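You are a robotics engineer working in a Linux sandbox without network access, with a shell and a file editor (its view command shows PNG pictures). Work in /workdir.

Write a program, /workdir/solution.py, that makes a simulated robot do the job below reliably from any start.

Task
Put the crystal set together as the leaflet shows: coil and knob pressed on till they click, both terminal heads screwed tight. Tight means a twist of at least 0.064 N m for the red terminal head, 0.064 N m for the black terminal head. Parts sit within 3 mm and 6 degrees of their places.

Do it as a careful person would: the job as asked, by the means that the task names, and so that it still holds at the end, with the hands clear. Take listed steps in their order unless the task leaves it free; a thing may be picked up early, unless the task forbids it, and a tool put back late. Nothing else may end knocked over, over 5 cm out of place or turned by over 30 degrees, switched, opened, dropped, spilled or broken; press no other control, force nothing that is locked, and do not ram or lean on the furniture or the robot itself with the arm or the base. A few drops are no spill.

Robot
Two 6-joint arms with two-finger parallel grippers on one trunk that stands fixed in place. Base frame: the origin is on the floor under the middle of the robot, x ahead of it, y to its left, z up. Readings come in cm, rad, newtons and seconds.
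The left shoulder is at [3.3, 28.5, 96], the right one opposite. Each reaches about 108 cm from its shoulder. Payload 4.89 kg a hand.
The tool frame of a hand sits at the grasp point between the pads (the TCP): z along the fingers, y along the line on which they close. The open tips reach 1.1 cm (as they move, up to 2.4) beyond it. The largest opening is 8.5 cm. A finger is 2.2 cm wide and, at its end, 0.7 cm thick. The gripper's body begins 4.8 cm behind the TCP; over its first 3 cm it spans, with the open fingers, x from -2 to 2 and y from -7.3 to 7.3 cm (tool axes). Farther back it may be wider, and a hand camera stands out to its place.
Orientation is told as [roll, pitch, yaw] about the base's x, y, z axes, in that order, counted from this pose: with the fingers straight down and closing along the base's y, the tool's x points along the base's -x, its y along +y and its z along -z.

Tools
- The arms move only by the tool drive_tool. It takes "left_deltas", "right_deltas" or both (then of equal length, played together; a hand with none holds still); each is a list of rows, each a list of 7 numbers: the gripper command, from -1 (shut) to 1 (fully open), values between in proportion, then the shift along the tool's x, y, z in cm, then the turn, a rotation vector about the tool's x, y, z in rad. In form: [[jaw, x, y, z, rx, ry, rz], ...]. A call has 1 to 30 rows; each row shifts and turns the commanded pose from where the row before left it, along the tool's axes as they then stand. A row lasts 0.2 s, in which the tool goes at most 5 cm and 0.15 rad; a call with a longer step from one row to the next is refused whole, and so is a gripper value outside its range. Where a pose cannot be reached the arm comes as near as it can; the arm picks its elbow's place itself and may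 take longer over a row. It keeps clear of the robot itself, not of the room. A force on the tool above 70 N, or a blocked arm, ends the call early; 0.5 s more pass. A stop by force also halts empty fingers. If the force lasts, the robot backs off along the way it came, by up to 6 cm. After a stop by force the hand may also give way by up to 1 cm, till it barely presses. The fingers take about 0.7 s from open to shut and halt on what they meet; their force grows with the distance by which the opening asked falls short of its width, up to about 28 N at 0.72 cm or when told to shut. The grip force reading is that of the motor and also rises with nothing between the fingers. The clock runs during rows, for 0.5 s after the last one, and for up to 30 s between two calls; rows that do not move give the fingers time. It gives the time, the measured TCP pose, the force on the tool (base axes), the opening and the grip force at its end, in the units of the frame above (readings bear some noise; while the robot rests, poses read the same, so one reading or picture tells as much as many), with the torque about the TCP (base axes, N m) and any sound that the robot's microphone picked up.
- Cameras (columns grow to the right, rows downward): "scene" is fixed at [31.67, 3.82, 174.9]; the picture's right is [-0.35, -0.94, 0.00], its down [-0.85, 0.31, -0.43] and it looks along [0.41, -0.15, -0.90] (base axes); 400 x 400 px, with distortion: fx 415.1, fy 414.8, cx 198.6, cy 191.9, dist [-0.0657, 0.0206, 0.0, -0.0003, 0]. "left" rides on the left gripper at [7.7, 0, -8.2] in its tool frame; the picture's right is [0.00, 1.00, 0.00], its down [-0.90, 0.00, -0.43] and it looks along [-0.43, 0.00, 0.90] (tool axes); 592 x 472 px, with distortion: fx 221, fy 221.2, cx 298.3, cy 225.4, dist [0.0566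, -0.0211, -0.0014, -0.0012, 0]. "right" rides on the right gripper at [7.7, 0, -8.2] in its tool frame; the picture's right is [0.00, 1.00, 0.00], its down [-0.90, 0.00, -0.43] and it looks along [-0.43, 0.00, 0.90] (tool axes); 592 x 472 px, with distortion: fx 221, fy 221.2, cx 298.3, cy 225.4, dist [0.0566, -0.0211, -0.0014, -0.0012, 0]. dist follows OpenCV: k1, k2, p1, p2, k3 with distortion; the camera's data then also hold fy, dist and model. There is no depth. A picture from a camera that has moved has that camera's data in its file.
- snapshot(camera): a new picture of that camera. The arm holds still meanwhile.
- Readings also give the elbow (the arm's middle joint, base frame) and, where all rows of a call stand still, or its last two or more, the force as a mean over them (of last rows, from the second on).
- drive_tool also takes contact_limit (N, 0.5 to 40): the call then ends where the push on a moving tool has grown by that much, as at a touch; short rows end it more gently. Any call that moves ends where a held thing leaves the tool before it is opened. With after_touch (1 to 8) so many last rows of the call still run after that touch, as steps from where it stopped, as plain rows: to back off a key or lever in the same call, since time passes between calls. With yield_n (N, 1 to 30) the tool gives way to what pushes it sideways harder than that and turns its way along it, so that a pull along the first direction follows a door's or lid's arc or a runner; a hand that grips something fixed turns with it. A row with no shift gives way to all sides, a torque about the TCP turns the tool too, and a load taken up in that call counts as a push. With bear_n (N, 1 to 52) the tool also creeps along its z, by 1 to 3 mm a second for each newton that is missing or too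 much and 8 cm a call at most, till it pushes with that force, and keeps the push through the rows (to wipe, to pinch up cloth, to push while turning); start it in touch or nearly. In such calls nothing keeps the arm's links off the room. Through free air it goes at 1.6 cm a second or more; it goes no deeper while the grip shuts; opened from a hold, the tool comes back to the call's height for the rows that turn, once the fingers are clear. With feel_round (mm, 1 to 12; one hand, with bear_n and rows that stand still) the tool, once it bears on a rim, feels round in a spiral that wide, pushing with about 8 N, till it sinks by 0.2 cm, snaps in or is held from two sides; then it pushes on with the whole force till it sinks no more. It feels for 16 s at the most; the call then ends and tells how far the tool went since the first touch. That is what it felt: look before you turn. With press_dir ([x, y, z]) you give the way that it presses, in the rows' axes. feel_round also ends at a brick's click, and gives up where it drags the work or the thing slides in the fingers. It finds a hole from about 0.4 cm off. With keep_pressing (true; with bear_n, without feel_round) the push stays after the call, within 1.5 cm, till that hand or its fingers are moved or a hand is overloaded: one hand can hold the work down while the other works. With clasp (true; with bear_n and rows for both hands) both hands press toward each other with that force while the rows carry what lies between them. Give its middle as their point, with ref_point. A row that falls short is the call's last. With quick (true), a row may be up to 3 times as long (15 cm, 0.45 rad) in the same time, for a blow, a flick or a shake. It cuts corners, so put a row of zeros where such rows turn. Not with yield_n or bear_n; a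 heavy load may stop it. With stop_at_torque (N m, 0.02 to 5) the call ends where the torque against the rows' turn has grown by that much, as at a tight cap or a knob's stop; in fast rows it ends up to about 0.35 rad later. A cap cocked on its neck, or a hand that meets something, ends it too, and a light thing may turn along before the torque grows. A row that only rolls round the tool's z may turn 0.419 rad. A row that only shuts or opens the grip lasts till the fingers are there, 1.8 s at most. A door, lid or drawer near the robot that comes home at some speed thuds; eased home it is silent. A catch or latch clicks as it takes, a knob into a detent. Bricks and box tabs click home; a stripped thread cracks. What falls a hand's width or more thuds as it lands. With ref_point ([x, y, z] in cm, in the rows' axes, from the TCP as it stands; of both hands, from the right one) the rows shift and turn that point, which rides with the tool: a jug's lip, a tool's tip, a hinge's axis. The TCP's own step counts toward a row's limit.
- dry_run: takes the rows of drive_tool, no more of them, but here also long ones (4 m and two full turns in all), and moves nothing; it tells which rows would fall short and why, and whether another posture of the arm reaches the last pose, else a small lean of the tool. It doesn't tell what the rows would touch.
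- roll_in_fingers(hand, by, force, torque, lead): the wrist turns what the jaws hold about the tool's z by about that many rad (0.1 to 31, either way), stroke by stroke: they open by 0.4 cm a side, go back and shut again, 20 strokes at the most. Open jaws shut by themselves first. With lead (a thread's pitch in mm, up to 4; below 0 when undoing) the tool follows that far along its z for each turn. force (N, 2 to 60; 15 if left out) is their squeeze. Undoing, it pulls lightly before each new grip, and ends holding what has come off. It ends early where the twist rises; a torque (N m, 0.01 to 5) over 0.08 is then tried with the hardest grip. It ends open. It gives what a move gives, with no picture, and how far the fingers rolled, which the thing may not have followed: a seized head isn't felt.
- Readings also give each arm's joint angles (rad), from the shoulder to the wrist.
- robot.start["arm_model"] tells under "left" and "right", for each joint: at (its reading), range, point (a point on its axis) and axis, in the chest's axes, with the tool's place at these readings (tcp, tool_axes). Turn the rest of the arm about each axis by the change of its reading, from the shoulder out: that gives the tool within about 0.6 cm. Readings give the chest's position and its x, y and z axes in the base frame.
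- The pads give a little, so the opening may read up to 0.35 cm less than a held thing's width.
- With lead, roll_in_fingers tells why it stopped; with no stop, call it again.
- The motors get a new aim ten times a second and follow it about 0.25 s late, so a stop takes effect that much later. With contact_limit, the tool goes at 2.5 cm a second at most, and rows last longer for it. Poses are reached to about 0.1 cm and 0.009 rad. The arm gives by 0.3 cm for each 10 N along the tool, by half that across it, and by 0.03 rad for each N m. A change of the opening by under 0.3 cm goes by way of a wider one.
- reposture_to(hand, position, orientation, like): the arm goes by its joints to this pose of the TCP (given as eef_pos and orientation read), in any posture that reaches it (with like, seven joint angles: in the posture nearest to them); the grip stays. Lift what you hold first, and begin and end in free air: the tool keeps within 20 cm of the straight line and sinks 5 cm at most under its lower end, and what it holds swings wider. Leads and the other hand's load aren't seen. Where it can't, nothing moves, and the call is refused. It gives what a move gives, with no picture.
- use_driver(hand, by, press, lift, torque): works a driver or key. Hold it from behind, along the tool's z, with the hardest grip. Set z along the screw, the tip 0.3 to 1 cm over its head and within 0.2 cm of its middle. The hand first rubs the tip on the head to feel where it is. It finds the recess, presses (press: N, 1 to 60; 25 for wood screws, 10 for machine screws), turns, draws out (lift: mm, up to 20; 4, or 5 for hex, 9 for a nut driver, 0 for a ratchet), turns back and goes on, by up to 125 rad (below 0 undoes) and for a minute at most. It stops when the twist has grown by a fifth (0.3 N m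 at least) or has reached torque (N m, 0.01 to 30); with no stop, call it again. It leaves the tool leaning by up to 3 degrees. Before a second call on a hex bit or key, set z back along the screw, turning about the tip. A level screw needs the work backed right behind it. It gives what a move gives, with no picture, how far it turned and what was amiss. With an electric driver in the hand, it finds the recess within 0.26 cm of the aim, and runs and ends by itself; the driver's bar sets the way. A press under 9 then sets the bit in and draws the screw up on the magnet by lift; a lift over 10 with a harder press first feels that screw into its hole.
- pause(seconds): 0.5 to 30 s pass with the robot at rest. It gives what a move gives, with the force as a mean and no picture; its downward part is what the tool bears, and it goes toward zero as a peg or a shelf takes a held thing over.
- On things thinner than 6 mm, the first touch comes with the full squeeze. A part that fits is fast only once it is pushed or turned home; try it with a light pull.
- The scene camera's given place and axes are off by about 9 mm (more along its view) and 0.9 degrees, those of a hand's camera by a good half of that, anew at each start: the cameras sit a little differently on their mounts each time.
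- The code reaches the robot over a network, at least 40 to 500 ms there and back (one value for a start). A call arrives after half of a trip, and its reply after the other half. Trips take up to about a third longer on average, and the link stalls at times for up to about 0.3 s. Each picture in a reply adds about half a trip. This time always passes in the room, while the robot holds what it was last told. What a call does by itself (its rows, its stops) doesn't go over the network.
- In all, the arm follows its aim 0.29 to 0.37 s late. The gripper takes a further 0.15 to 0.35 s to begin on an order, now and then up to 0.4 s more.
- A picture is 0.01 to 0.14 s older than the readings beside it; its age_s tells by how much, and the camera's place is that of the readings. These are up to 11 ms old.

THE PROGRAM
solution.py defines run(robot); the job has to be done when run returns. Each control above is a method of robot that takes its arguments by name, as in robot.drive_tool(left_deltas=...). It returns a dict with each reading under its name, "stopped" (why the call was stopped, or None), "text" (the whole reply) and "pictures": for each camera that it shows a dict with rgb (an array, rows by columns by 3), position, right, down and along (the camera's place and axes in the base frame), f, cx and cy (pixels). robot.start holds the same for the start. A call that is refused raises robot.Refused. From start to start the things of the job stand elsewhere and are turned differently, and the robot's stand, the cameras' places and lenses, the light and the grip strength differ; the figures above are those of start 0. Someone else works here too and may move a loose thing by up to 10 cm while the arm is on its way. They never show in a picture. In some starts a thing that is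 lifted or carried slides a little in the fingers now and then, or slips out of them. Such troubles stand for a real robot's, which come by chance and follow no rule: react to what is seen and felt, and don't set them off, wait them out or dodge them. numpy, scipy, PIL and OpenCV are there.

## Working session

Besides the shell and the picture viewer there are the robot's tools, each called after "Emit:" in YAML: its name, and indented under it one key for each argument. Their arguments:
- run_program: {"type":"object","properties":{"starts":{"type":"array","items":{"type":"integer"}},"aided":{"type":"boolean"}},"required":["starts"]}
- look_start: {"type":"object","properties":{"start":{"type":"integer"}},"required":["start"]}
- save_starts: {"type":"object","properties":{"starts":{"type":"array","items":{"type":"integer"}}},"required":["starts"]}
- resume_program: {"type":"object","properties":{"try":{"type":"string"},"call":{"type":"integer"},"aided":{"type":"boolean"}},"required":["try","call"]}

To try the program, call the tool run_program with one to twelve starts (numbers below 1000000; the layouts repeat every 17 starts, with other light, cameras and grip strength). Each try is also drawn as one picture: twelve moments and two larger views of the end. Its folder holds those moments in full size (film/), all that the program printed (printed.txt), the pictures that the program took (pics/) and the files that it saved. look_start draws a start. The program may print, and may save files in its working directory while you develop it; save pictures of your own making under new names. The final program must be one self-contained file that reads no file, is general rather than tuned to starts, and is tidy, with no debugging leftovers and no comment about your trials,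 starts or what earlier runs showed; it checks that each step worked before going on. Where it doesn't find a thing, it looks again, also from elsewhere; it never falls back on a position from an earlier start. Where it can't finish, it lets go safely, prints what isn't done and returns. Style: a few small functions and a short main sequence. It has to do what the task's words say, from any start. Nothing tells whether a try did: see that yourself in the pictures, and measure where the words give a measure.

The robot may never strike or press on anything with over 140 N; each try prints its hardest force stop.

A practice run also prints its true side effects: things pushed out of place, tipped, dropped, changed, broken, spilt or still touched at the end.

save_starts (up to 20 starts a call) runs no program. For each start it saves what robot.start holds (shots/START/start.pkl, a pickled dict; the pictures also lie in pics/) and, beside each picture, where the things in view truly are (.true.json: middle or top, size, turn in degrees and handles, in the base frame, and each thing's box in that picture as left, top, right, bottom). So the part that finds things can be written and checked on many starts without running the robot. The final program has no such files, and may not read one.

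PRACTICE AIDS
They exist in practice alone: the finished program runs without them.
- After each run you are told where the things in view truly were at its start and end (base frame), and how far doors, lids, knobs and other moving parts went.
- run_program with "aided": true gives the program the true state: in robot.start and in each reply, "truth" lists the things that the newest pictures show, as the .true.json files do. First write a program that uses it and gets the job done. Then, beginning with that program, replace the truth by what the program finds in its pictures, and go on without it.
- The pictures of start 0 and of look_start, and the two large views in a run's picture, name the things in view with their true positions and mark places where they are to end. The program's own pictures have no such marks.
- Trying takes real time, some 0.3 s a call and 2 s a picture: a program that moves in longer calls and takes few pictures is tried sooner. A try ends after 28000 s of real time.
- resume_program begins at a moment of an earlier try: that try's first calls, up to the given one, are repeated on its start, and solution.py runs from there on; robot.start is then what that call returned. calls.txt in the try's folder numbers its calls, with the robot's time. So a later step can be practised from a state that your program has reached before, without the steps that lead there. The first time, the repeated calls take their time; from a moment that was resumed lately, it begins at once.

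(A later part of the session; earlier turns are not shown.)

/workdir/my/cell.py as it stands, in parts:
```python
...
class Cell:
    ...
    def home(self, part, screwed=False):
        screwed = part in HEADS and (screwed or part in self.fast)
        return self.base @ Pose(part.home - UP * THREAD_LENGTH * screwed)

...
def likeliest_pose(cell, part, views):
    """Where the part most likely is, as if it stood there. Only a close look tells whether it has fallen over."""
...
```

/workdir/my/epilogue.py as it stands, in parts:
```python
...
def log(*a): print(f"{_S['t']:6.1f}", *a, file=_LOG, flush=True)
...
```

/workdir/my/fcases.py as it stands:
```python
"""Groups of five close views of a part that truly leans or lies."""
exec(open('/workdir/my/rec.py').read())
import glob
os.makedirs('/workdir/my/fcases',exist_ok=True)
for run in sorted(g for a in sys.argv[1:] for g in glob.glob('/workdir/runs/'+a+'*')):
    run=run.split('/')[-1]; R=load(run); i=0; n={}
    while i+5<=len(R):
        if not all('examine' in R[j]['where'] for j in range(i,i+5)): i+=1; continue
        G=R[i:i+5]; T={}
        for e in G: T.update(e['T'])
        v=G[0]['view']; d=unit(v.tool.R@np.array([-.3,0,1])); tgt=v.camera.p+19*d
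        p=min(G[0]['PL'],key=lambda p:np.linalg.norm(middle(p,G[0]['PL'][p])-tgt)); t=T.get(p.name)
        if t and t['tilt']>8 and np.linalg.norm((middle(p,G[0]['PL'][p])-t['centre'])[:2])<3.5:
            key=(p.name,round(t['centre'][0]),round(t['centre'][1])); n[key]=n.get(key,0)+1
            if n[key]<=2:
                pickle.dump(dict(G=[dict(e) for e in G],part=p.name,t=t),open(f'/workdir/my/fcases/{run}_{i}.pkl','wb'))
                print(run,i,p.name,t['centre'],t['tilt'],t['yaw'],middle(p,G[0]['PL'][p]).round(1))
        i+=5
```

Emit:
run_program:
  starts: [120,122,123,126,130,133]
  aided: true

```text
start 120: the program ran to its end; ended at 1522 s after 729 calls; force stops 0; side effects: none; picture: runs/022_start120/film.png
truly, at the start (base frame, cm): crystal set middle [87.8, 15.3, 78.3], turned 129.0 degrees; crystal cup middle [56.9, 6.9, 75.2], turned -150.0 degrees; glass tube middle [58.3, 17.3, 77.1], turned 170.0 degrees; whisker cap middle [71.8, 23.7, 78.0], turned -45.0 degrees; green ring coil middle [97.2, -0.4, 79.8], turned -45.0 degrees; cream skirted knob middle [78.4, -11.7, 76.1], turned -161.0 degrees; red terminal head middle [78.0, 7.8, 75.9], turned 109.0 degrees; black terminal head middle [81.2, 3.5, 75.9], turned 62.0 degrees; blue t-shirt middle [51.9, 43.2, 78.8]; wash basket middle [50.9, 41.0, 76.5], turned -135.0 degrees; yellow duster middle [73.6, 58.5, 75.8]; teal job board middle [81.3, 8.5, 75.8], turned -45.0 degrees
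truly, at the end (base frame, cm): crystal set middle [87.8, 15.4, 78.3], turned 129.0 degrees; crystal cup middle [89.6, 10.2, 80.9], turned -50.0 degrees; glass tube middle [89.6, 10.3, 81.9], turned 44.0 degrees; whisker cap middle [76.2, 0.6, 76.7], turned 96.0 degrees; green ring coil middle [82.4, 15.9, 84.3], turned 129.0 degrees; cream skirted knob middle [89.4, 17.7, 81.3], turned -130.0 degrees; red terminal head middle [78.3, 8.0, 75.9], turned 110.0 degrees; black terminal head middle [81.3, 3.5, 75.9], turned 62.0 degrees; blue t-shirt middle [51.9, 43.2, 78.8]; wash basket middle [50.9, 41.0, 76.5], turned -135.0 degrees
drop knob
Trying again: dropped.
OK knob 216
drop crystal cup
Trying again: dropped.
OK crystal cup 145
drop glass tube
Trying again: dropped.
OK glass tube 198
drop whisker cap
Trying again: dropped.
Trying again: the whisker cap is not where it was expected.
Trying again: the whisker cap is not where it was expected.
Trying again: the whisker cap is not where it was expected.
Trying again: something is in the way of the whisker cap.
Trying again: the whisker cap is not where it was expected.
Trying again: the whisker cap is not where it was expected.
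Trying again: the whisker cap is not where it was expected.
Trying again: the whisker cap is not where it was expected.
FAILED whisker cap
drop coil
Trying again: dropped.
OK coil 153
The crystal set is put together.
time 1521.8 calls 729 cpu 372

start 122: the program ran to its end; ended at 1331 s after 683 calls; force stops 0; side effects: none; picture: runs/022_start122/film.png
truly, at the start (base frame, cm): crystal set middle [77.7, 9.3, 78.3], turned -102.0 degrees; crystal cup middle [61.9, -4.0, 75.2], turned -72.0 degrees; glass tube middle [54.2, 12.2, 77.1], turned 5.0 degrees; whisker cap middle [64.7, 23.7, 78.0], turned -45.0 degrees; green ring coil middle [90.2, -0.4, 79.8], turned -45.0 degrees; cream skirted knob middle [68.7, -7.8, 76.1], turned 180.0 degrees; red terminal head middle [76.3, -12.1, 75.9], turned 44.0 degrees; black terminal head middle [48.8, 19.2, 75.9], turned 176.0 degrees; blue t-shirt middle [44.9, 43.2, 78.8]; wash basket middle [43.8, 41.0, 76.5], turned -135.0 degrees; teal job board middle [74.2, 8.5, 75.8], turned -45.0 degrees
truly, at the end (base frame, cm): crystal set middle [77.7, 9.3, 78.3], turned -102.0 degrees; crystal cup middle [17.0, 0.3, 5.3], turned 122.0 degrees; glass tube middle [80.5, 14.0, 81.9], turned -8.0 degrees; whisker cap middle [80.4, 14.1, 84.6], turned -58.0 degrees; green ring coil middle [80.7, 4.8, 84.3], turned -102.0 degrees; cream skirted knob middle [74.8, 9.1, 81.3], turned -158.0 degrees; red terminal head middle [75.9, -12.4, 75.9], turned 44.0 degrees; black terminal head middle [48.8, 19.2, 75.9], turned 176.0 degrees; blue t-shirt middle [44.9, 43.2, 78.8]; wash basket middle [43.8, 41.0, 76.5], turned -135.0 degrees
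drop knob
Trying again: dropped.
OK knob 184
drop crystal cup
Trying again: dropped.
Trying again: the crystal cup is not where it was expected.
Trying again: the crystal cup is not where it was expected.
Trying again: the crystal cup is not where it was expected.
Trying again: the crystal cup is not where it was expected.
Trying again: the crystal cup is not where it was expected.
Trying again: the crystal cup is not where it was expected.
Trying again: the crystal cup is not where it was expected.
Trying again: the crystal cup is not where it was expected.
FAILED crystal cup
drop glass tube
Trying again: dropped.
OK glass tube 97
drop whisker cap
Trying again: dropped.
Trying again: the whisker cap is not where it was expected.
OK whisker cap 178
drop coil
Trying again: dropped.
OK coil 148
The crystal set is put together.
time 1330.8 calls 683 cpu 351

start 123: the program ran to its end; ended at 2768 s after 1299 calls; force stops 0; side effects: none; picture: runs/022_start123/film.png
truly, at the start (base frame, cm): crystal set middle [82.6, 0.1, 78.3], turned 117.0 degrees; crystal cup middle [53.5, 7.9, 76.3], turned -95.0 degrees; glass tube middle [58.0, -9.8, 77.1], turned -94.0 degrees; whisker cap middle [64.7, 9.5, 78.0], turned -45.0 degrees; green ring coil middle [90.2, -14.5, 79.8], turned -45.0 degrees; cream skirted knob middle [75.6, -24.1, 76.1], turned 127.0 degrees; red terminal head middle [66.6, -25.3, 74.8], turned -26.0 degrees; black terminal head middle [55.9, 14.9, 75.9], turned 106.0 degrees; blue t-shirt middle [44.9, 29.0, 78.8]; wash basket middle [43.8, 26.9, 76.5], turned -135.0 degrees
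truly, at the end (base frame, cm): crystal set middle [82.6, 0.1, 78.3], turned 117.0 degrees; glass tube middle [83.4, -5.4, 81.9], turned -65.0 degrees; whisker cap middle [19.6, -4.8, 6.2], turned -60.0 degrees; green ring coil middle [65.9, -9.4, 75.9], turned 60.0 degrees; cream skirted knob middle [77.4, -16.5, 76.8], turned -102.0 degrees; red terminal head middle [66.6, -25.3, 74.8], turned -26.0 degrees; black terminal head middle [55.9, 14.9, 75.9], turned 106.0 degrees; blue t-shirt middle [44.9, 29.0, 78.8]
drop knob
Trying again: dropped.
Trying again: the knob is not where it was expected.
Trying again: the knob is not where it was expected.
Trying again: the knob is not where it was expected.
Trying again: the knob is not where it was expected.
Trying again: the knob is not where it was expected.
Trying again: the knob is not where it was expected.
Trying again: the knob is not where it was expected.
Trying again: the knob is not where it was expected.
FAILED knob
drop crystal cup
Trying again: dropped.
OK crystal cup 135
drop glass tube
Trying again: dropped.
Trying again: the glass tube has been moved.
OK glass tube 220
drop whisker cap
Trying again: dropped.
Trying again: the whisker cap is not where it was expected.
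Trying again: the whisker cap is not where it was expected.
Trying again: the whisker cap is not where it was expected.
Trying again: the whisker cap is not where it was expected.
Trying again: the whisker cap is not where it was expected.
Trying again: the whisker cap is not where it was expected.
Trying again: the whisker cap is not where it was expected.
Trying again: the whisker cap is not where it was expected.
FAILED whisker cap
drop coil
Trying again: dropped.
Trying again: the coil is not where it was expected.
Trying again: the coil has been moved.
Trying again: the coil has been moved.
Trying again: the coil is not where it was expected.
Trying again: the coil has been moved.
Trying again: the coil has been moved.
Trying again: the coil has been moved.
FAILED coil
The crystal set is put together.
time 2767.4 calls 1299 cpu 652

start 126: the program ran to its end; ended at 2227 s after 1048 calls; force stops 0; side effects: none; picture: runs/022_start126/film.png
truly, at the start (base frame, cm): crystal set middle [89.0, 8.9, 78.3], turned 25.0 degrees; crystal cup middle [80.7, -1.5, 76.3], turned -128.0 degrees; glass tube middle [58.8, 13.8, 77.1], turned -31.0 degrees; whisker cap middle [75.3, 20.2, 78.0], turned -45.0 degrees; green ring coil middle [100.8, -3.9, 79.8], turned -45.0 degrees; cream skirted knob middle [65.7, 1.2, 76.1], turned -77.0 degrees; red terminal head middle [92.2, -17.7, 75.9], turned -133.0 degrees; black terminal head middle [84.5, 24.4, 75.9], turned -168.0 degrees; blue t-shirt middle [55.5, 39.6, 78.8]; wash basket middle [54.4, 37.5, 76.5], turned -135.0 degrees
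truly, at the end (base frame, cm): crystal set middle [89.0, 8.9, 78.3], turned 26.0 degrees; glass tube middle [83.6, 8.2, 81.9], turned -97.0 degrees; whisker cap middle [79.2, 14.0, 76.7], turned -175.0 degrees; green ring coil middle [97.8, -0.6, 76.8], turned 92.0 degrees; cream skirted knob middle [90.9, 6.7, 81.3], turned -89.0 degrees; red terminal head middle [92.2, -17.7, 75.9], turned -133.0 degrees; black terminal head middle [84.5, 24.4, 75.9], turned -168.0 degrees; blue t-shirt middle [55.5, 39.6, 78.8]; wash basket middle [54.4, 37.5, 76.5], turned -135.0 degrees
drop knob
Trying again: dropped.
Trying again: the knob has been moved.
OK knob 264
drop crystal cup
Trying again: dropped.
OK crystal cup 125
drop glass tube
Trying again: dropped.
OK glass tube 124
drop whisker cap
Trying again: dropped.
Trying again: the whisker cap is not where it was expected.
Trying again: the whisker cap is not in the hand.
Trying again: the whisker cap is not where it was expected.
Trying again: the whisker cap is not where it was expected.
Trying again: the whisker cap is not where it was expected.
Trying again: the whisker cap is not in the hand.
Trying again: the whisker cap is not where it was expected.
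Trying again: the whisker cap is not where it was expected.
FAILED whisker cap
drop coil
Trying again: dropped.
Trying again: no hand can take the coil.
Trying again: the coil is not where it was expected.
Trying again: no hand can take the coil.
Trying again: no hand can take the coil.
Trying again: the coil is not where it was expected.
Trying again: no hand can take the coil.
Trying again: no hand can take the coil.
Trying again: the coil is not where it was expected.
FAILED coil
The crystal set is put together.
time 2226.9 calls 1048 cpu 541

start 130: the program ran to its end; ended at 1619 s after 810 calls; force stops 0; side effects: none; picture: runs/022_start130/film.png
truly, at the start (base frame, cm): crystal set middle [80.0, 0.5, 78.3], turned -143.0 degrees; crystal cup middle [59.4, -19.2, 75.2], turned 71.0 degrees; glass tube middle [73.2, -20.7, 77.1], turned 42.0 degrees; whisker cap middle [68.6, 7.9, 78.0], turned -45.0 degrees; green ring coil middle [94.0, -16.2, 79.8], turned -45.0 degrees; cream skirted knob middle [99.0, -12.6, 76.1], turned -99.0 degrees; red terminal head middle [62.3, -4.5, 75.9], turned 115.0 degrees; black terminal head middle [70.0, -10.1, 75.9], turned -18.0 degrees; blue t-shirt middle [48.4, 25.5, 78.8]; wash basket middle [47.4, 23.3, 76.5], turned -135.0 degrees
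truly, at the end (base frame, cm): crystal set middle [80.1, 0.5, 78.3], turned -143.0 degrees; crystal cup middle [85.3, 2.2, 80.9], turned -105.0 degrees; glass tube middle [85.4, 2.2, 81.9], turned 67.0 degrees; whisker cap middle [63.4, 19.4, 75.8], turned 99.0 degrees; green ring coil middle [79.3, -4.8, 84.3], turned -143.0 degrees; cream skirted knob middle [77.8, 2.3, 81.3], turned -129.0 degrees; red terminal head middle [62.3, -4.5, 75.9], turned 115.0 degrees; black terminal head middle [70.0, -10.1, 75.9], turned -18.0 degrees; blue t-shirt middle [47.9, 26.0, 78.8]
drop knob
Trying again: dropped.
OK knob 186
drop crystal cup
Trying again: dropped.
OK crystal cup 189
drop glass tube
Trying again: dropped.
OK glass tube 94
drop whisker cap
Trying again: dropped.
Trying again: the whisker cap is not in the hand.
Trying again: the whisker cap is not where it was expected.
Trying again: the whisker cap is not where it was expected.
Trying again: no hand can take the whisker cap.
Trying again: the whisker cap is not where it was expected.
Trying again: the whisker cap is not where it was expected.
Trying again: the whisker cap is not where it was expected.
Trying again: the whisker cap is not where it was expected.
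FAILED whisker cap
drop coil
Trying again: dropped.
Trying again: stopped in row 1 (right hand): the held thing left the tool; the commanded pose is now the measured one.
Trying again: the coil has been moved.
OK coil 386
The crystal set is put together.
time 1618.9 calls 810 cpu 407

start 133: the program ran to its end; ended at 1515 s after 706 calls; force stops 0; side effects: none; picture: runs/022_start133/film.png
truly, at the start (base frame, cm): crystal set middle [90.3, 8.7, 78.3], turned 91.0 degrees; crystal cup middle [83.9, -17.8, 76.3], turned 128.0 degrees; glass tube middle [56.7, 13.1, 77.1], turned -101.0 degrees; whisker cap middle [74.2, 19.6, 78.0], turned -47.0 degrees; green ring coil middle [98.9, -5.1, 79.8], turned -47.0 degrees; cream skirted knob middle [92.4, -16.3, 76.1], turned -167.0 degrees; red terminal head middle [73.1, 25.1, 75.9], turned 24.0 degrees; black terminal head middle [61.9, 9.8, 75.9], turned 76.0 degrees; blue t-shirt middle [55.5, 39.6, 78.8]; wash basket middle [54.4, 37.5, 76.5], turned -135.0 degrees; yellow duster middle [77.1, 55.0, 75.8]; crystal set leaflet middle [104.5, 33.0, 87.3], turned -44.0 degrees
truly, at the end (base frame, cm): crystal set middle [90.3, 8.7, 78.3], turned 91.0 degrees; crystal cup middle [88.6, 3.5, 80.9], turned -134.0 degrees; glass tube middle [67.7, 7.5, 76.7], turned 7.0 degrees; whisker cap middle [74.2, 19.6, 78.0], turned -47.0 degrees; green ring coil middle [86.5, 12.5, 84.3], turned -89.0 degrees; cream skirted knob middle [93.1, 9.5, 81.3], turned -145.0 degrees; red terminal head middle [73.1, 25.1, 75.9], turned 24.0 degrees; black terminal head middle [61.9, 9.8, 75.9], turned 76.0 degrees; blue t-shirt middle [55.5, 39.6, 78.8]; wash basket middle [54.4, 37.5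, 76.5], turned -135.0 degrees
drop knob
Trying again: dropped.
OK knob 191
drop crystal cup
Trying again: dropped.
OK crystal cup 284
drop glass tube
Trying again: dropped.
Trying again: no hand can take the glass tube.
Trying again: the glass tube is not where it was expected.
Trying again: the glass tube is not where it was expected.
Trying again: no hand can take the glass tube.
Trying again: the glass tube is not where it was expected.
Trying again: the glass tube is not where it was expected.
Trying again: the glass tube is not where it was expected.
Trying again: the glass tube is not where it was expected.
FAILED glass tube
drop coil
Trying again: dropped.
OK coil 245
The crystal set is put together.
time 1514.9 calls 706 cpu 363
```

```bash
cd /workdir; cat > my/sh <<'E'
#!/bin/bash
# sh RUN name n: key events for one part after its drop
awk -v n="$2" '$0 ~ "DROP "n {on=1} on && $0 ~ "FAILED "n {print; exit} on' /workdir/runs/$1/log.txt | grep "DROP\|likeliest_pose.*$2\|examine\|fallen_pose\|standing_pose\|>> plan\|TROUBLE in advance\|resight $2\|>> grasp\|>> lower\|colour_share\|SLIDE" | grep -v "snap \|travel<\|TROUBLE in examine" | sed -e 's/terminal head/head/' -e 's/([0-9.]*s) //' -e 's/ (t=[0-9.]*)//' -e 's/ home.*//' -e 's/likeliest_pose/lk/' -e "s/$2 //" | head -${3:-20} | cut -c1-190
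E
chmod +x my/sh; for r in 120 126 130; do echo == $r; my/sh 022_start$r "whisker cap" 32; done
```

```text
== 120
 588.9 !! DROP 2 7
 588.9 !! TROUBLE in advance dropped
 640.1 >> lk mid [76.32 -0.04 77.20] foot z 75.10 tilt 0 yaw -45 TRUE [76.2, 0.5, 76.7] yaw 100.0 tilt 121 z [73.8, 79.7]
 640.1 >> plan left cost 3.90 grip 2.63 w 1.3 [0.00 0.20 0.00] [0.06 0.00 5.50] goal [89.53 10.19 82.10] tilt 0.0
 669.4 >> standing_pose 0.31 mid [76.48 0.36 77.20] foot z 75.10 tilt 0 yaw -45
 682.7 >> fallen_pose 0.32 mid [76.36 0.35 76.88] foot z 74.92 tilt 22 yaw 2
 682.7 >> standing_pose 0.26 mid [76.49 0.37 77.20] foot z 75.10 tilt 0 yaw -45
 682.7 !! TROUBLE in advance the is not where it was expected
 744.3 >> lk mid [71.96 23.41 77.20] foot z 75.10 tilt 0 yaw -45 TRUE [76.2, 0.5, 76.7] yaw 100.0 tilt 121 z [73.8, 79.7]
 744.3 >> plan left cost 4.46 grip 2.63 w 1.3 [0.00 0.20 0.00] [0.06 0.00 5.50] goal [89.54 10.20 82.10] tilt 0.0
 771.6 >> standing_pose 0.34 mid [71.80 24.01 77.20] foot z 75.10 tilt 0 yaw -45
 784.7 >> fallen_pose 0.32 mid [72.03 23.34 77.18] foot z 75.16 tilt 16 yaw 148
 784.7 >> standing_pose 0.29 mid [72.16 23.88 77.20] foot z 75.10 tilt 0 yaw -45
 784.7 !! TROUBLE in advance the is not where it was expected
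 843.9 >> lk mid [93.63 22.52 76.10] foot z 74.00 tilt 0 yaw -45 TRUE [76.2, 0.5, 76.7] yaw 100.0 tilt 121 z [73.8, 79.7]
 843.9 >> plan NONE
 863.2 >> standing_pose 0.16 mid [93.63 23.01 76.10] foot z 74.00 tilt 0 yaw -45
 873.8 >> fallen_pose 0.17 mid [94.38 22.61 75.69] foot z 74.75 tilt 63 yaw -62
 873.8 >> standing_pose 0.14 mid [93.57 22.99 76.10] foot z 74.00 tilt 0 yaw -45
 873.8 !! TROUBLE in advance the is not where it was expected
 925.1 >> lk mid [75.57 0.91 77.20] foot z 75.10 tilt 0 yaw -45 TRUE [76.2, 0.5, 76.7] yaw 100.0 tilt 121 z [73.8, 79.7]
 925.1 >> plan left cost 3.90 grip 2.63 w 1.3 [0.00 0.20 0.00] [0.06 0.00 5.50] goal [89.54 10.20 82.10] tilt 0.0
 953.7 >> standing_pose 0.30 mid [75.74 0.94 77.20] foot z 75.10 tilt 0 yaw -45
 967.0 >> fallen_pose 0.60 mid [76.24 0.56 76.59] foot z 77.60 tilt 119 yaw -124
 967.0 >> standing_pose 0.19 mid [75.76 0.93 77.20] foot z 75.10 tilt 0 yaw -45
 967.0 >> colour_share 0.95
 967.0 >> examine mid [76.24 0.56 76.59] foot z 77.60 tilt 119 yaw -124 TRUE [76.2, 0.5, 76.7] yaw 100.0 tilt 121 z [73.8, 79.7]
 967.0 >> plan right cost 4.29 grip 2.00 w 1.3 [3.14 1.24 3.14] [-1.93 0.00 2.77] goal [67.00 3.43 76.70] tilt 1.6
 984.9 !! TROUBLE in advance something is in the way of the whisker cap
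1037.7 >> lk mid [94.67 20.64 76.10] foot z 74.00 tilt 0 yaw -45 TRUE [76.2, 0.6, 76.7] yaw 96.0 tilt 120 z [73.7, 79.7]
1037.7 >> plan NONE
1060.7 >> standing_pose 0.18 mid [94.66 21.47 76.10] foot z 74.00 tilt 0 yaw -45
== 126
 559.0 !! DROP 2 7
 559.0 !! TROUBLE in advance dropped
 611.5 >> lk mid [75.58 19.95 77.20] foot z 75.10 tilt 0 yaw -45 TRUE [80.1, 14.6, 76.7] yaw -162.0 tilt 87 z [74.4, 79.0]
 611.5 >> plan right cost 3.95 grip 2.91 w 1.3 [0.00 0.20 0.00] [-0.48 0.00 5.50] goal [83.45 8.22 82.10] tilt 0.0
 631.9 >> standing_pose 0.29 mid [75.18 19.74 77.20] foot z 75.10 tilt 0 yaw -45
 644.8 >> fallen_pose 0.28 mid [75.61 20.00 77.21] foot z 75.20 tilt 17 yaw -176
 644.8 >> standing_pose 0.28 mid [75.52 20.44 77.20] foot z 75.10 tilt 0 yaw -45
 644.8 !! TROUBLE in advance the is not where it was expected
 702.6 >> lk mid [79.51 14.53 77.20] foot z 75.10 tilt 0 yaw -45 TRUE [80.1, 14.6, 76.7] yaw -162.0 tilt 87 z [74.4, 79.0]
 702.6 >> plan left cost 3.74 grip 2.40 w 1.3 [0.00 0.00 0.00] [0.00 0.00 5.33] goal [83.44 8.22 82.10] tilt 0.0
 742.6 >> standing_pose 0.28 mid [80.04 14.29 77.20] foot z 75.10 tilt 0 yaw -45
 756.2 >> fallen_pose 0.58 mid [80.14 14.67 76.66] foot z 76.57 tilt 88 yaw 12
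 756.2 >> standing_pose 0.25 mid [80.19 14.33 77.20] foot z 75.10 tilt 0 yaw -45
 756.2 >> colour_share 0.82
 756.2 >> examine mid [80.14 14.67 76.66] foot z 76.57 tilt 88 yaw 12 TRUE [80.1, 14.6, 76.7] yaw -162.0 tilt 87 z [74.4, 79.0]
 756.2 >> plan left cost 11.21 grip 8.44 w 1.3 [0.00 0.95 3.14] [1.98 -0.00 -1.01] goal [67.99 7.67 76.70] tilt 1.6
 770.3 !! TROUBLE in advance the is not in the hand
 826.8 >> lk mid [99.17 14.51 76.10] foot z 74.00 tilt 0 yaw -45 TRUE [80.1, 14.6, 76.7] yaw -168.0 tilt 90 z [74.4, 78.9]
 826.8 >> plan left cost 8.46 grip 3.65 w 1.3 [0.00 -0.40 0.00] [0.95 0.00 5.57] goal [83.44 8.18 82.10] tilt 0.0
 858.5 >> standing_pose 0.18 mid [98.72 14.07 77.20] foot z 75.10 tilt 0 yaw -45
 873.0 >> fallen_pose 0.21 mid [98.83 14.73 75.54] foot z 75.52 tilt 89 yaw 135
 873.0 >> standing_pose 0.13 mid [98.76 13.99 77.20] foot z 75.10 tilt 0 yaw -45
 873.0 !! TROUBLE in advance the is not where it was expected
 940.0 >> lk mid [75.57 20.00 77.20] foot z 75.10 tilt 0 yaw -45 TRUE [80.1, 14.6, 76.7] yaw -168.0 tilt 90 z [74.4, 78.9]
 940.0 >> plan right cost 3.95 grip 2.91 w 1.3 [0.00 0.20 0.00] [-0.48 0.00 5.50] goal [83.46 8.19 82.10] tilt 0.0
 960.1 >> standing_pose 0.30 mid [75.25 19.74 77.20] foot z 75.10 tilt 0 yaw -45
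 973.0 >> fallen_pose 0.27 mid [75.62 19.98 77.20] foot z 75.19 tilt 17 yaw -180
 973.0 >> standing_pose 0.28 mid [75.52 20.45 77.20] foot z 75.10 tilt 0 yaw -45
 973.0 !! TROUBLE in advance the is not where it was expected
1032.1 >> lk mid [56.51 18.04 76.10] foot z 74.00 tilt 0 yaw -45 TRUE [80.1, 14.6, 76.7] yaw -168.0 tilt 90 z [74.4, 78.9]
1032.1 >> plan NONE
1060.6 >> standing_pose 0.09 mid [56.95 18.07 76.10] foot z 74.00 tilt 0 yaw -45
== 130
 495.2 !! DROP 3 8
 495.2 !! TROUBLE in advance dropped
 543.5 >> lk mid [63.83 18.73 76.10] foot z 74.00 tilt 0 yaw -45 TRUE [63.8, 18.5, 76.6] yaw 126.0 tilt 121 z [74.1, 79.2]
 543.5 >> plan right cost 4.02 grip 3.15 w 1.3 [0.00 0.20 0.00] [-0.87 0.00 5.50] goal [85.33 2.14 82.10] tilt 0.0
 566.3 >> standing_pose 0.33 mid [63.74 18.06 77.20] foot z 75.10 tilt 0 yaw -45
 579.2 >> fallen_pose 0.42 mid [63.94 18.66 76.38] foot z 74.75 tilt 39 yaw -27
 579.2 >> standing_pose 0.30 mid [63.50 18.61 76.10] foot z 74.00 tilt 0 yaw -45
 579.2 >> colour_share 0.91
 579.2 >> examine mid [63.94 18.66 76.38] foot z 74.75 tilt 39 yaw -27 TRUE [63.8, 18.5, 76.6] yaw 126.0 tilt 121 z [74.1, 79.2]
 579.2 >> plan right cost 4.97 grip 2.91 w 1.3 [0.00 0.20 0.00] [-0.48 0.00 5.50] goal [85.33 2.14 82.10] tilt 0.0
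 601.6 !! TROUBLE in advance the is not in the hand
 651.1 >> lk mid [63.06 19.44 76.10] foot z 74.00 tilt 0 yaw -45 TRUE [63.4, 19.4, 75.9] yaw 99.0 tilt 94 z [74.1, 77.6]
 651.1 >> plan NONE
 673.8 >> standing_pose 0.23 mid [63.00 19.09 76.10] foot z 74.00 tilt 0 yaw -45
 683.3 >> fallen_pose 0.38 mid [63.50 19.47 75.66] foot z 74.75 tilt 64 yaw 88
 683.3 >> standing_pose 0.23 mid [63.04 19.51 76.10] foot z 74.00 tilt 0 yaw -45
 683.3 !! TROUBLE in advance the is not where it was expected
 738.7 >> lk mid [68.70 7.67 77.20] foot z 75.10 tilt 0 yaw -45 TRUE [63.4, 19.4, 75.9] yaw 99.0 tilt 94 z [74.1, 77.6]
 738.7 >> plan right cost 3.46 grip 2.63 w 1.3 [0.00 0.20 0.00] [0.06 0.00 5.50] goal [85.31 2.14 82.10] tilt 0.0
 760.2 >> standing_pose 0.35 mid [68.36 7.97 77.20] foot z 75.10 tilt 0 yaw -45
 773.8 >> fallen_pose 0.32 mid [68.35 7.93 77.23] foot z 75.16 tilt 10 yaw 157
 773.8 >> standing_pose 0.30 mid [68.40 7.57 77.20] foot z 75.10 tilt 0 yaw -45
 773.8 !! TROUBLE in advance the is not where it was expected
 828.7 >> lk mid [63.43 19.56 76.10] foot z 74.00 tilt 0 yaw -45 TRUE [63.4, 19.4, 75.9] yaw 99.0 tilt 94 z [74.1, 77.6]
 828.7 >> plan NONE
 850.2 >> standing_pose 0.30 mid [63.94 19.34 76.10] foot z 74.00 tilt 0 yaw -45
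 862.6 >> fallen_pose 0.55 mid [63.49 19.38 75.79] foot z 75.92 tilt 94 yaw 99
 862.6 >> standing_pose 0.26 mid [63.87 19.39 76.10] foot z 74.00 tilt 0 yaw -45
 862.6 >> colour_share 0.81
 862.6 >> examine mid [63.49 19.38 75.79] foot z 75.92 tilt 94 yaw 99 TRUE [63.4, 19.4, 75.9] yaw 99.0 tilt 94 z [74.1, 77.6]
 862.6 >> plan NONE
 862.6 !! TROUBLE in advance no hand can take the whisker cap
```

```bash
cd /workdir; echo == 123 knob; my/sh 022_start123 knob 7; echo == 123 coil; my/sh 022_start123 coil 32; echo == 126 coil;  my/sh 022_start126 coil 10; echo == 133 tube; my/sh 022_start133 "glass tube" 10; echo == 122 cap;  my/sh 022_start122 "whisker cap" 17;  echo == 130 coil; my/sh 022_start130 coil 42
```

```text
== 123 knob
  92.4 !! DROP 3 8
  92.4 !! TROUBLE in advance dropped
 148.2 >> lk mid [78.27 -16.25 76.10] foot z 75.10 tilt 0 yaw -45 TRUE [77.4, -16.5, 76.8] yaw -102.0 tilt 123 z [73.4, 80.2]
 148.2 >> plan right cost 3.21 grip 2.68 w 3.0 [0.00 0.20 0.00] [0.07 0.00 3.20] goal [84.77 2.12 80.30] tilt 0.0
 171.3 >> standing_pose 0.19 mid [78.16 -15.59 76.10] foot z 75.10 tilt 0 yaw -45
 185.0 >> fallen_pose 0.26 mid [78.38 -16.32 77.27] foot z 77.03 tilt 76 yaw 98
 185.0 >> standing_pose 0.15 mid [78.10 -15.46 76.10] foot z 75.10 tilt 0 yaw -45
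== 123 coil
2032.2 !! DROP 7 10
2032.2 !! TROUBLE in advance dropped
2085.0 >> lk mid [72.10 -2.67 80.92] foot z 75.10 tilt 0 yaw -47 TRUE [72.6, -1.3, 78.3] yaw -64.0 tilt 127 z [75.0, 81.6]
2085.0 >> plan right cost 0.28 grip 0.00 w 1.37 [0.00 0.00 0.00] [0.00 0.00 8.58] goal [77.55 1.81 79.90] tilt 0.0
2102.8 >> standing_pose 0.20 mid [72.04 -2.55 80.92] foot z 75.10 tilt 0 yaw -44
2117.3 >> fallen_pose 0.37 mid [71.65 -1.79 77.63] foot z 82.03 tilt 139 yaw 114
2117.3 >> standing_pose 0.15 mid [72.07 -2.24 80.92] foot z 75.10 tilt 0 yaw -42
2117.3 !! TROUBLE in advance the is not where it was expected
2174.0 >> lk mid [72.30 -2.46 80.92] foot z 75.10 tilt 0 yaw -42 TRUE [72.6, -1.3, 78.3] yaw -64.0 tilt 127 z [75.0, 81.6]
2174.0 >> plan right cost 0.28 grip 0.00 w 1.37 [0.00 0.00 0.00] [0.00 0.00 8.58] goal [77.55 1.80 79.90] tilt 0.0
2192.4 >> standing_pose 0.18 mid [72.21 -2.82 80.92] foot z 75.10 tilt 0 yaw -41
2206.7 >> fallen_pose 0.42 mid [71.64 -1.81 77.65] foot z 81.81 tilt 136 yaw 114
2206.7 >> standing_pose 0.13 mid [72.08 -2.92 80.92] foot z 75.10 tilt 0 yaw -46
2206.7 >> colour_share 1.00
2206.7 >> examine mid [71.64 -1.81 77.65] foot z 81.81 tilt 136 yaw 114 TRUE [72.6, -1.3, 78.3] yaw -64.0 tilt 127 z [75.0, 81.6]
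2206.7 >> plan left cost 4.57 grip 2.00 w 5.97 [1.57 1.57 0.00] [-0.00 -1.46 5.82] goal [62.10 -7.04 75.84] tilt 1.6
2241.8 >> grasp mid [71.54 -1.84 77.65] foot z 81.81 tilt 136 yaw 114
2257.3 >> lower off [-0.05 -0.15 0.34]
2260.8 >> plan right cost 9.41 grip 6.00 w 5.97 [1.57 0.70 0.00] [-0.00 -1.62 6.57] goal [77.45 1.75 79.90] tilt 0.0
2274.2 >> standing_pose 0.12 mid [67.25 -9.61 80.92] foot z 75.10 tilt 0 yaw -44
2288.5 >> fallen_pose 0.74 mid [67.22 -10.06 75.89] foot z 75.99 tilt 91 yaw 60
2288.5 >> standing_pose 0.10 mid [67.26 -9.51 80.92] foot z 75.10 tilt 0 yaw -41
2288.5 >> colour_share 1.00
2288.5 >> examine mid [67.22 -10.06 75.89] foot z 75.99 tilt 91 yaw 60 TRUE [65.9, -9.4, 75.9] yaw 60.0 tilt 91 z [75.0, 76.8]
2288.5 >> plan right cost 8.44 grip 6.00 w 5.97 [1.57 0.70 0.00] [-0.00 -1.62 6.57] goal [77.45 1.75 79.90] tilt 0.0
2296.2 !! TROUBLE in advance the has been moved
2353.1 >> lk mid [65.54 -12.02 80.92] foot z 75.10 tilt 0 yaw -44 TRUE [65.9, -9.4, 75.9] yaw 60.0 tilt 91 z [75.0, 76.8]
2353.1 >> plan right cost 0.25 grip 0.00 w 1.37 [0.00 0.00 0.00] [0.00 0.00 8.58] goal [77.55 1.79 79.90] tilt 0.0
2371.8 >> standing_pose 0.22 mid [65.39 -12.17 80.92] foot z 75.10 tilt 0 yaw -46
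2385.4 >> fallen_pose 0.77 mid [67.21 -10.06 75.84] foot z 75.96 tilt 91 yaw 60
2385.4 >> standing_pose 0.13 mid [65.22 -12.08 80.92] foot z 75.10 tilt 0 yaw -49
2385.4 >> colour_share 1.00
== 126 coil
1402.2 !! DROP 6 11
1402.2 !! TROUBLE in advance dropped
1450.4 >> lk mid [96.21 -0.70 80.92] foot z 75.10 tilt 0 yaw -46 TRUE [97.8, -0.6, 76.8] yaw 92.0 tilt 84 z [74.4, 79.2]
1450.4 >> plan left cost 2.33 grip 0.00 w 1.37 [0.00 0.55 0.00] [-0.22 0.00 8.52] goal [90.68 13.87 79.90] tilt 0.0
1476.9 >> standing_pose 0.19 mid [95.19 -0.37 80.92] foot z 75.10 tilt 0 yaw -45
1490.9 >> fallen_pose 0.63 mid [99.18 -0.36 76.99] foot z 76.62 tilt 86 yaw -88
1490.9 >> standing_pose 0.13 mid [96.02 -0.22 80.92] foot z 75.10 tilt 0 yaw -44
1490.9 >> colour_share 1.00
1490.9 >> examine mid [99.18 -0.36 76.99] foot z 76.62 tilt 86 yaw -88 TRUE [97.8, -0.6, 76.8] yaw 92.0 tilt 84 z [74.4, 79.2]
1490.9 >> plan NONE
== 133 tube
 511.4 !! DROP 10 15
 511.4 !! TROUBLE in advance dropped
 561.6 >> lk mid [81.08 8.98 77.10] foot z 75.10 tilt 0 yaw -47 TRUE [81.4, 9.1, 76.7] yaw -173.0 tilt 90 z [75.1, 78.2]
 561.6 >> plan right cost 2.20 grip 1.36 w 3.09 [0.00 0.20 0.00] [-0.86 0.00 4.02] goal [88.47 3.52 79.90] tilt 0.0
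 582.8 >> standing_pose 0.19 mid [81.43 8.69 77.10] foot z 75.10 tilt 0 yaw -47
 596.9 >> fallen_pose 0.58 mid [81.37 9.19 76.65] foot z 76.65 tilt 90 yaw 7
 596.9 >> standing_pose 0.19 mid [81.43 8.69 77.10] foot z 75.10 tilt 0 yaw -47
 596.9 >> colour_share 1.00
 596.9 >> examine mid [81.37 9.19 76.65] foot z 76.65 tilt 90 yaw 7 TRUE [81.4, 9.1, 76.7] yaw -173.0 tilt 90 z [75.1, 78.2]
 596.9 >> plan NONE
== 122 cap
1020.4 !! DROP 7 9
1020.4 !! TROUBLE in advance dropped
1067.7 >> lk mid [64.71 23.65 77.20] foot z 75.10 tilt 0 yaw -45 TRUE [80.4, 14.1, 84.6] yaw -57.0 tilt 26 z [81.8, 87.5]
1067.7 >> plan right cost 4.00 grip 2.63 w 1.3 [0.00 0.20 0.00] [0.06 0.00 5.50] goal [80.52 14.00 82.10] tilt 0.0
1089.0 >> standing_pose 0.36 mid [64.61 23.40 77.20] foot z 75.10 tilt 0 yaw -45
1102.4 >> fallen_pose 0.31 mid [64.48 23.69 76.95] foot z 74.96 tilt 19 yaw -152
1102.4 >> standing_pose 0.29 mid [64.37 23.64 77.20] foot z 75.10 tilt 0 yaw -45
1102.4 !! TROUBLE in advance the is not where it was expected
1156.3 >> lk mid [80.55 14.06 84.20] foot z 82.10 tilt 0 yaw -102 TRUE [80.4, 14.1, 84.6] yaw -57.0 tilt 26 z [81.8, 87.5]
1177.0 >> standing_pose 0.47 mid [80.52 14.05 84.20] foot z 82.10 tilt 0 yaw -102
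1177.0 >> colour_share 0.80
1177.0 >> examine mid [80.52 14.05 84.20] foot z 82.10 tilt 0 yaw -102 TRUE [80.4, 14.1, 84.6] yaw -57.0 tilt 26 z [81.8, 87.5]
1177.0 >> plan coil right cost 1.05 grip 0.40 w 5.97 [1.57 0.40 0.00] [-0.00 -0.28 6.47] goal [80.64 4.81 79.90] tilt 0.0
1184.9 >> standing_pose 0.78 coil mid [90.18 -0.35 81.22] foot z 75.40 tilt 0 yaw -45
1184.9 >> colour_share 1.00
1184.9 >> examine coil mid [90.18 -0.35 81.22] foot z 75.40 tilt 0 yaw -45 TRUE [90.2, -0.3, 79.8] yaw -45.0 tilt 0 z [75.4, 84.2]
1184.9 >> plan coil right cost 1.05 grip 0.40 w 5.97 [1.57 0.40 0.00] [-0.00 -0.28 6.47] goal [80.64 4.81 79.90] tilt 0.0
== 130 coil
1252.3 !! DROP 3 8
1252.3 !! TROUBLE in advance dropped
1299.5 >> lk mid [87.60 -12.04 80.92] foot z 75.10 tilt 0 yaw -45 TRUE [88.6, -11.9, 77.6] yaw -24.0 tilt 71 z [73.3, 81.9]
1299.5 >> plan right cost 0.13 grip 0.00 w 1.37 [0.00 0.00 0.00] [0.00 0.00 8.58] goal [79.33 -4.84 79.90] tilt 0.0
1317.8 >> standing_pose 0.30 mid [87.53 -11.31 80.92] foot z 75.10 tilt 0 yaw -38
1331.4 >> fallen_pose 0.71 mid [87.45 -11.44 77.98] foot z 75.99 tilt 70 yaw 157
1331.4 >> standing_pose 0.20 mid [87.06 -11.98 80.92] foot z 75.10 tilt 0 yaw -42
1331.4 >> colour_share 1.00
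1331.4 >> examine mid [87.45 -11.44 77.98] foot z 75.99 tilt 70 yaw 157 TRUE [88.6, -11.9, 77.6] yaw -24.0 tilt 71 z [73.3, 81.9]
1331.4 >> plan right cost 1.95 grip 0.00 w 1.37 [0.00 -0.95 0.00] [0.35 0.00 8.40] goal [79.33 -4.84 79.90] tilt 0.0
1344.0 >> grasp mid [87.55 -11.49 77.98] foot z 75.99 tilt 70 yaw 157
1365.6 >> lower off [-0.28 -0.32 0.58]
1388.4 >> standing_pose 0.35 mid [80.07 -4.63 85.72] foot z 79.90 tilt 0 yaw -138
1402.2 >> fallen_pose 0.70 mid [80.95 -3.61 85.70] foot z 79.88 tilt 1 yaw 37
1402.2 >> standing_pose 0.30 mid [79.61 -4.24 85.72] foot z 79.90 tilt 0 yaw -146
1402.2 >> colour_share 1.00
1402.2 >> examine mid [80.95 -3.61 85.70] foot z 79.88 tilt 1 yaw 37 TRUE [80.9, -3.6, 84.3] yaw -143.0 tilt 2 z [79.8, 88.8]
1402.2 >> plan right cost 0.07 grip 0.00 w 1.37 [0.00 0.00 0.00] [0.00 0.00 8.58] goal [79.33 -4.86 79.90] tilt 0.0
1416.1 >> grasp mid [80.95 -3.63 85.70] foot z 79.88 tilt 1 yaw 37
1418.7 !! TROUBLE in advance stopped in row 1 (right hand): the held thing left the tool; the commanded pose is now the measured one
1468.7 >> lk mid [79.33 -4.81 85.72] foot z 79.90 tilt 0 yaw -135 TRUE [80.9, -3.6, 84.3] yaw -143.0 tilt 3 z [79.8, 88.8]
1489.4 >> standing_pose 0.44 mid [79.54 -4.35 85.72] foot z 79.90 tilt 0 yaw -148
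1489.4 >> colour_share 0.70
1489.4 >> examine mid [79.54 -4.35 85.72] foot z 79.90 tilt 0 yaw -148 TRUE [80.9, -3.6, 84.3] yaw -143.0 tilt 3 z [79.8, 88.8]
1489.4 >> plan right cost 0.06 grip 0.00 w 1.37 [0.00 0.00 0.00] [0.00 0.00 8.58] goal [79.35 -4.88 79.90] tilt 0.0
1493.5 !! TROUBLE in advance the has been moved
1540.1 >> lk mid [81.66 -2.30 85.42] foot z 79.60 tilt 0 yaw -46 TRUE [80.9, -3.6, 84.3] yaw -143.0 tilt 3 z [79.8, 88.8]
1540.1 >> plan right cost 0.15 grip 0.00 w 1.37 [0.00 0.00 0.00] [0.00 0.00 8.58] goal [79.35 -4.84 79.90] tilt 0.0
1558.6 >> standing_pose 0.17 mid [81.78 -1.77 85.42] foot z 79.60 tilt 0 yaw -45
1572.4 >> fallen_pose 0.70 mid [81.01 -3.58 85.68] foot z 79.86 tilt 2 yaw -143
1572.4 >> standing_pose 0.13 mid [81.82 -1.79 85.42] foot z 79.60 tilt 0 yaw -45
1572.4 >> colour_share 1.00
1572.4 >> examine mid [81.01 -3.58 85.68] foot z 79.86 tilt 2 yaw -143 TRUE [80.9, -3.6, 84.3] yaw -143.0 tilt 3 z [79.8, 88.8]
1572.4 >> plan right cost 0.07 grip 0.00 w 1.37 [0.00 0.00 0.00] [0.00 0.00 8.58] goal [79.32 -4.83 79.90] tilt 0.0
1586.6 >> grasp mid [81.03 -3.59 85.68] foot z 79.86 tilt 2 yaw -143
1598.3 >> lower off [0.11 0.10 0.49]
1613.7 >> standing_pose 0.74 mid [79.33 -4.84 85.72] foot z 79.90 tilt 0 yaw -143
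1613.7 >> colour_share 0.98
1613.7 >> examine mid [79.33 -4.84 85.72] foot z 79.90 tilt 0 yaw -143 TRUE [79.3, -4.8, 84.3] yaw -143.0 tilt 0 z [79.9, 88.7]
```

```bash
cd /workdir; python3 my/fcases.py 022 | cut -c1-150; grep -n "confirm" runs/022_start123/log.txt | tail -12 | cut -c1-150;  grep -n "resight.*coil" runs/022_start123/log.txt | tail -4; grep -n -A1 "snap.*confirm" runs/022_start126/log.txt | grep "knob"; grep -n -A1 "snap.*confirm" runs/022_start123/log.txt | grep "tube"
```

```text
1254:2021.8 #939 snap 410 snapshot<confirm<grasp 
1702:2236.1 #1042 snap 455 snapshot<confirm<grasp 
1897:2296.2 #1068 snap 463 snapshot<confirm<grasp 
1899:2296.2 !! TROUBLE in confirm the coil has been moved
2117:2392.4 #1114 snap 484 snapshot<confirm<grasp 
2119:2392.4 !! TROUBLE in confirm the coil has been moved
2550:2572.7 #1204 snap 525 snapshot<confirm<grasp 
2552:2572.7 !! TROUBLE in confirm the coil has been moved
2770:2667.3 #1250 snap 546 snapshot<confirm<grasp 
2772:2667.3 !! TROUBLE in confirm the coil has been moved
2990:2759.8 #1296 snap 567 snapshot<confirm<grasp 
2992:2759.8 !! TROUBLE in confirm the coil has been moved
2118:2392.4 >> resight (0.0s) coil 0.79 0.23
2551:2572.7 >> resight (0.0s) coil 0.79 0.12
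2771:2667.3 >> resight (0.0s) coil 0.79 0.15
2991:2759.8 >> resight (0.0s) coil 0.78 0.19
43-  77.0 >> resight (0.0s) knob 0.71 1.00
107- 160.5 >> resight (0.0s) knob 0.04 0.00
164- 237.6 >> resight (0.0s) knob 0.69 1.00
635-1021.7 >> resight (0.0s) glass tube 0.75 1.00
697-1118.5 >> resight (0.0s) glass tube 0.09 0.93
752-1196.9 >> resight (0.0s) glass tube 0.71 1.00
```

```bash
cd /workdir; ls my; wc -l my/{motion,cam,edges,kit,find,room,plan,cell,job}.py; cat my/build.sh; cat my/ed.py
```

```text
ba0.py
ba1.py
bak1
build.sh
cal.pkl
cal8.npy
cal8b.npy
cam.py
cases
cases.pkl
cases.py
cell.py
data.py
dev.py
e1.py
e2.py
e3.py
e4.py
e5.py
e6.py
e7.py
e8.py
ed.py
edges.py
epilogue.py
fcases
fcases.py
find.py
fl
job.py
kit.py
leaf.png
lg
lib0.py
m1.py
mock.py
mont.py
motion.py
plan.py
reach.py
rec.py
room.py
scenes.png
sh
stress.py
t10.py
t11.py
t12.py
t13.py
t14.py
t15.py
t16.py
t17.py
t18.py
t19.py
t2.py
t20.py
t21.py
t22.py
t23.py
t3.py
t4.py
t5.py
t6.py
t7.py
t8.py
t9.py
t_plan.py
t_survey.py
truth.py
v.png
v2.png
vis0.py
  208 my/motion.py
  103 my/cam.py
  122 my/edges.py
   55 my/kit.py
  218 my/find.py
   96 my/room.py
  124 my/plan.py
  247 my/cell.py
  280 my/job.py
 1453 total
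#!/bin/sh
cd /workdir/my
cat motion.py cam.py edges.py kit.py find.py room.py plan.py cell.py job.py > ../solution.py
[ -n "$1" ] && cat epilogue.py >> ../solution.py
[ "$1" = stress ] && cat stress.py >> ../solution.py
python3 -m py_compile ../solution.py; rm -rf ../__pycache__; wc -l ../solution.py
def sub(f,a,b):
    f='/workdir/my/'+f; s=open(f).read(); assert s.count(a)==1,(f,a,s.count(a)); open(f,'w').write(s.replace(a,b))
def func(f,name,new):
    """replace top-level def name(...) by new text"""
    import re
    f='/workdir/my/'+f; s=open(f).read()
    m=re.search(r'^(@lru_cache\n)?def '+name+r'\(.*?(?=\n\n\n|\n*\Z)',s,re.S|re.M); assert m,name
    s=s[:m.start()]+new.strip('\n')+s[m.end():] if new else s[:m.start()]+s[m.end():].lstrip('\n')
    open(f,'w').write(s)
```

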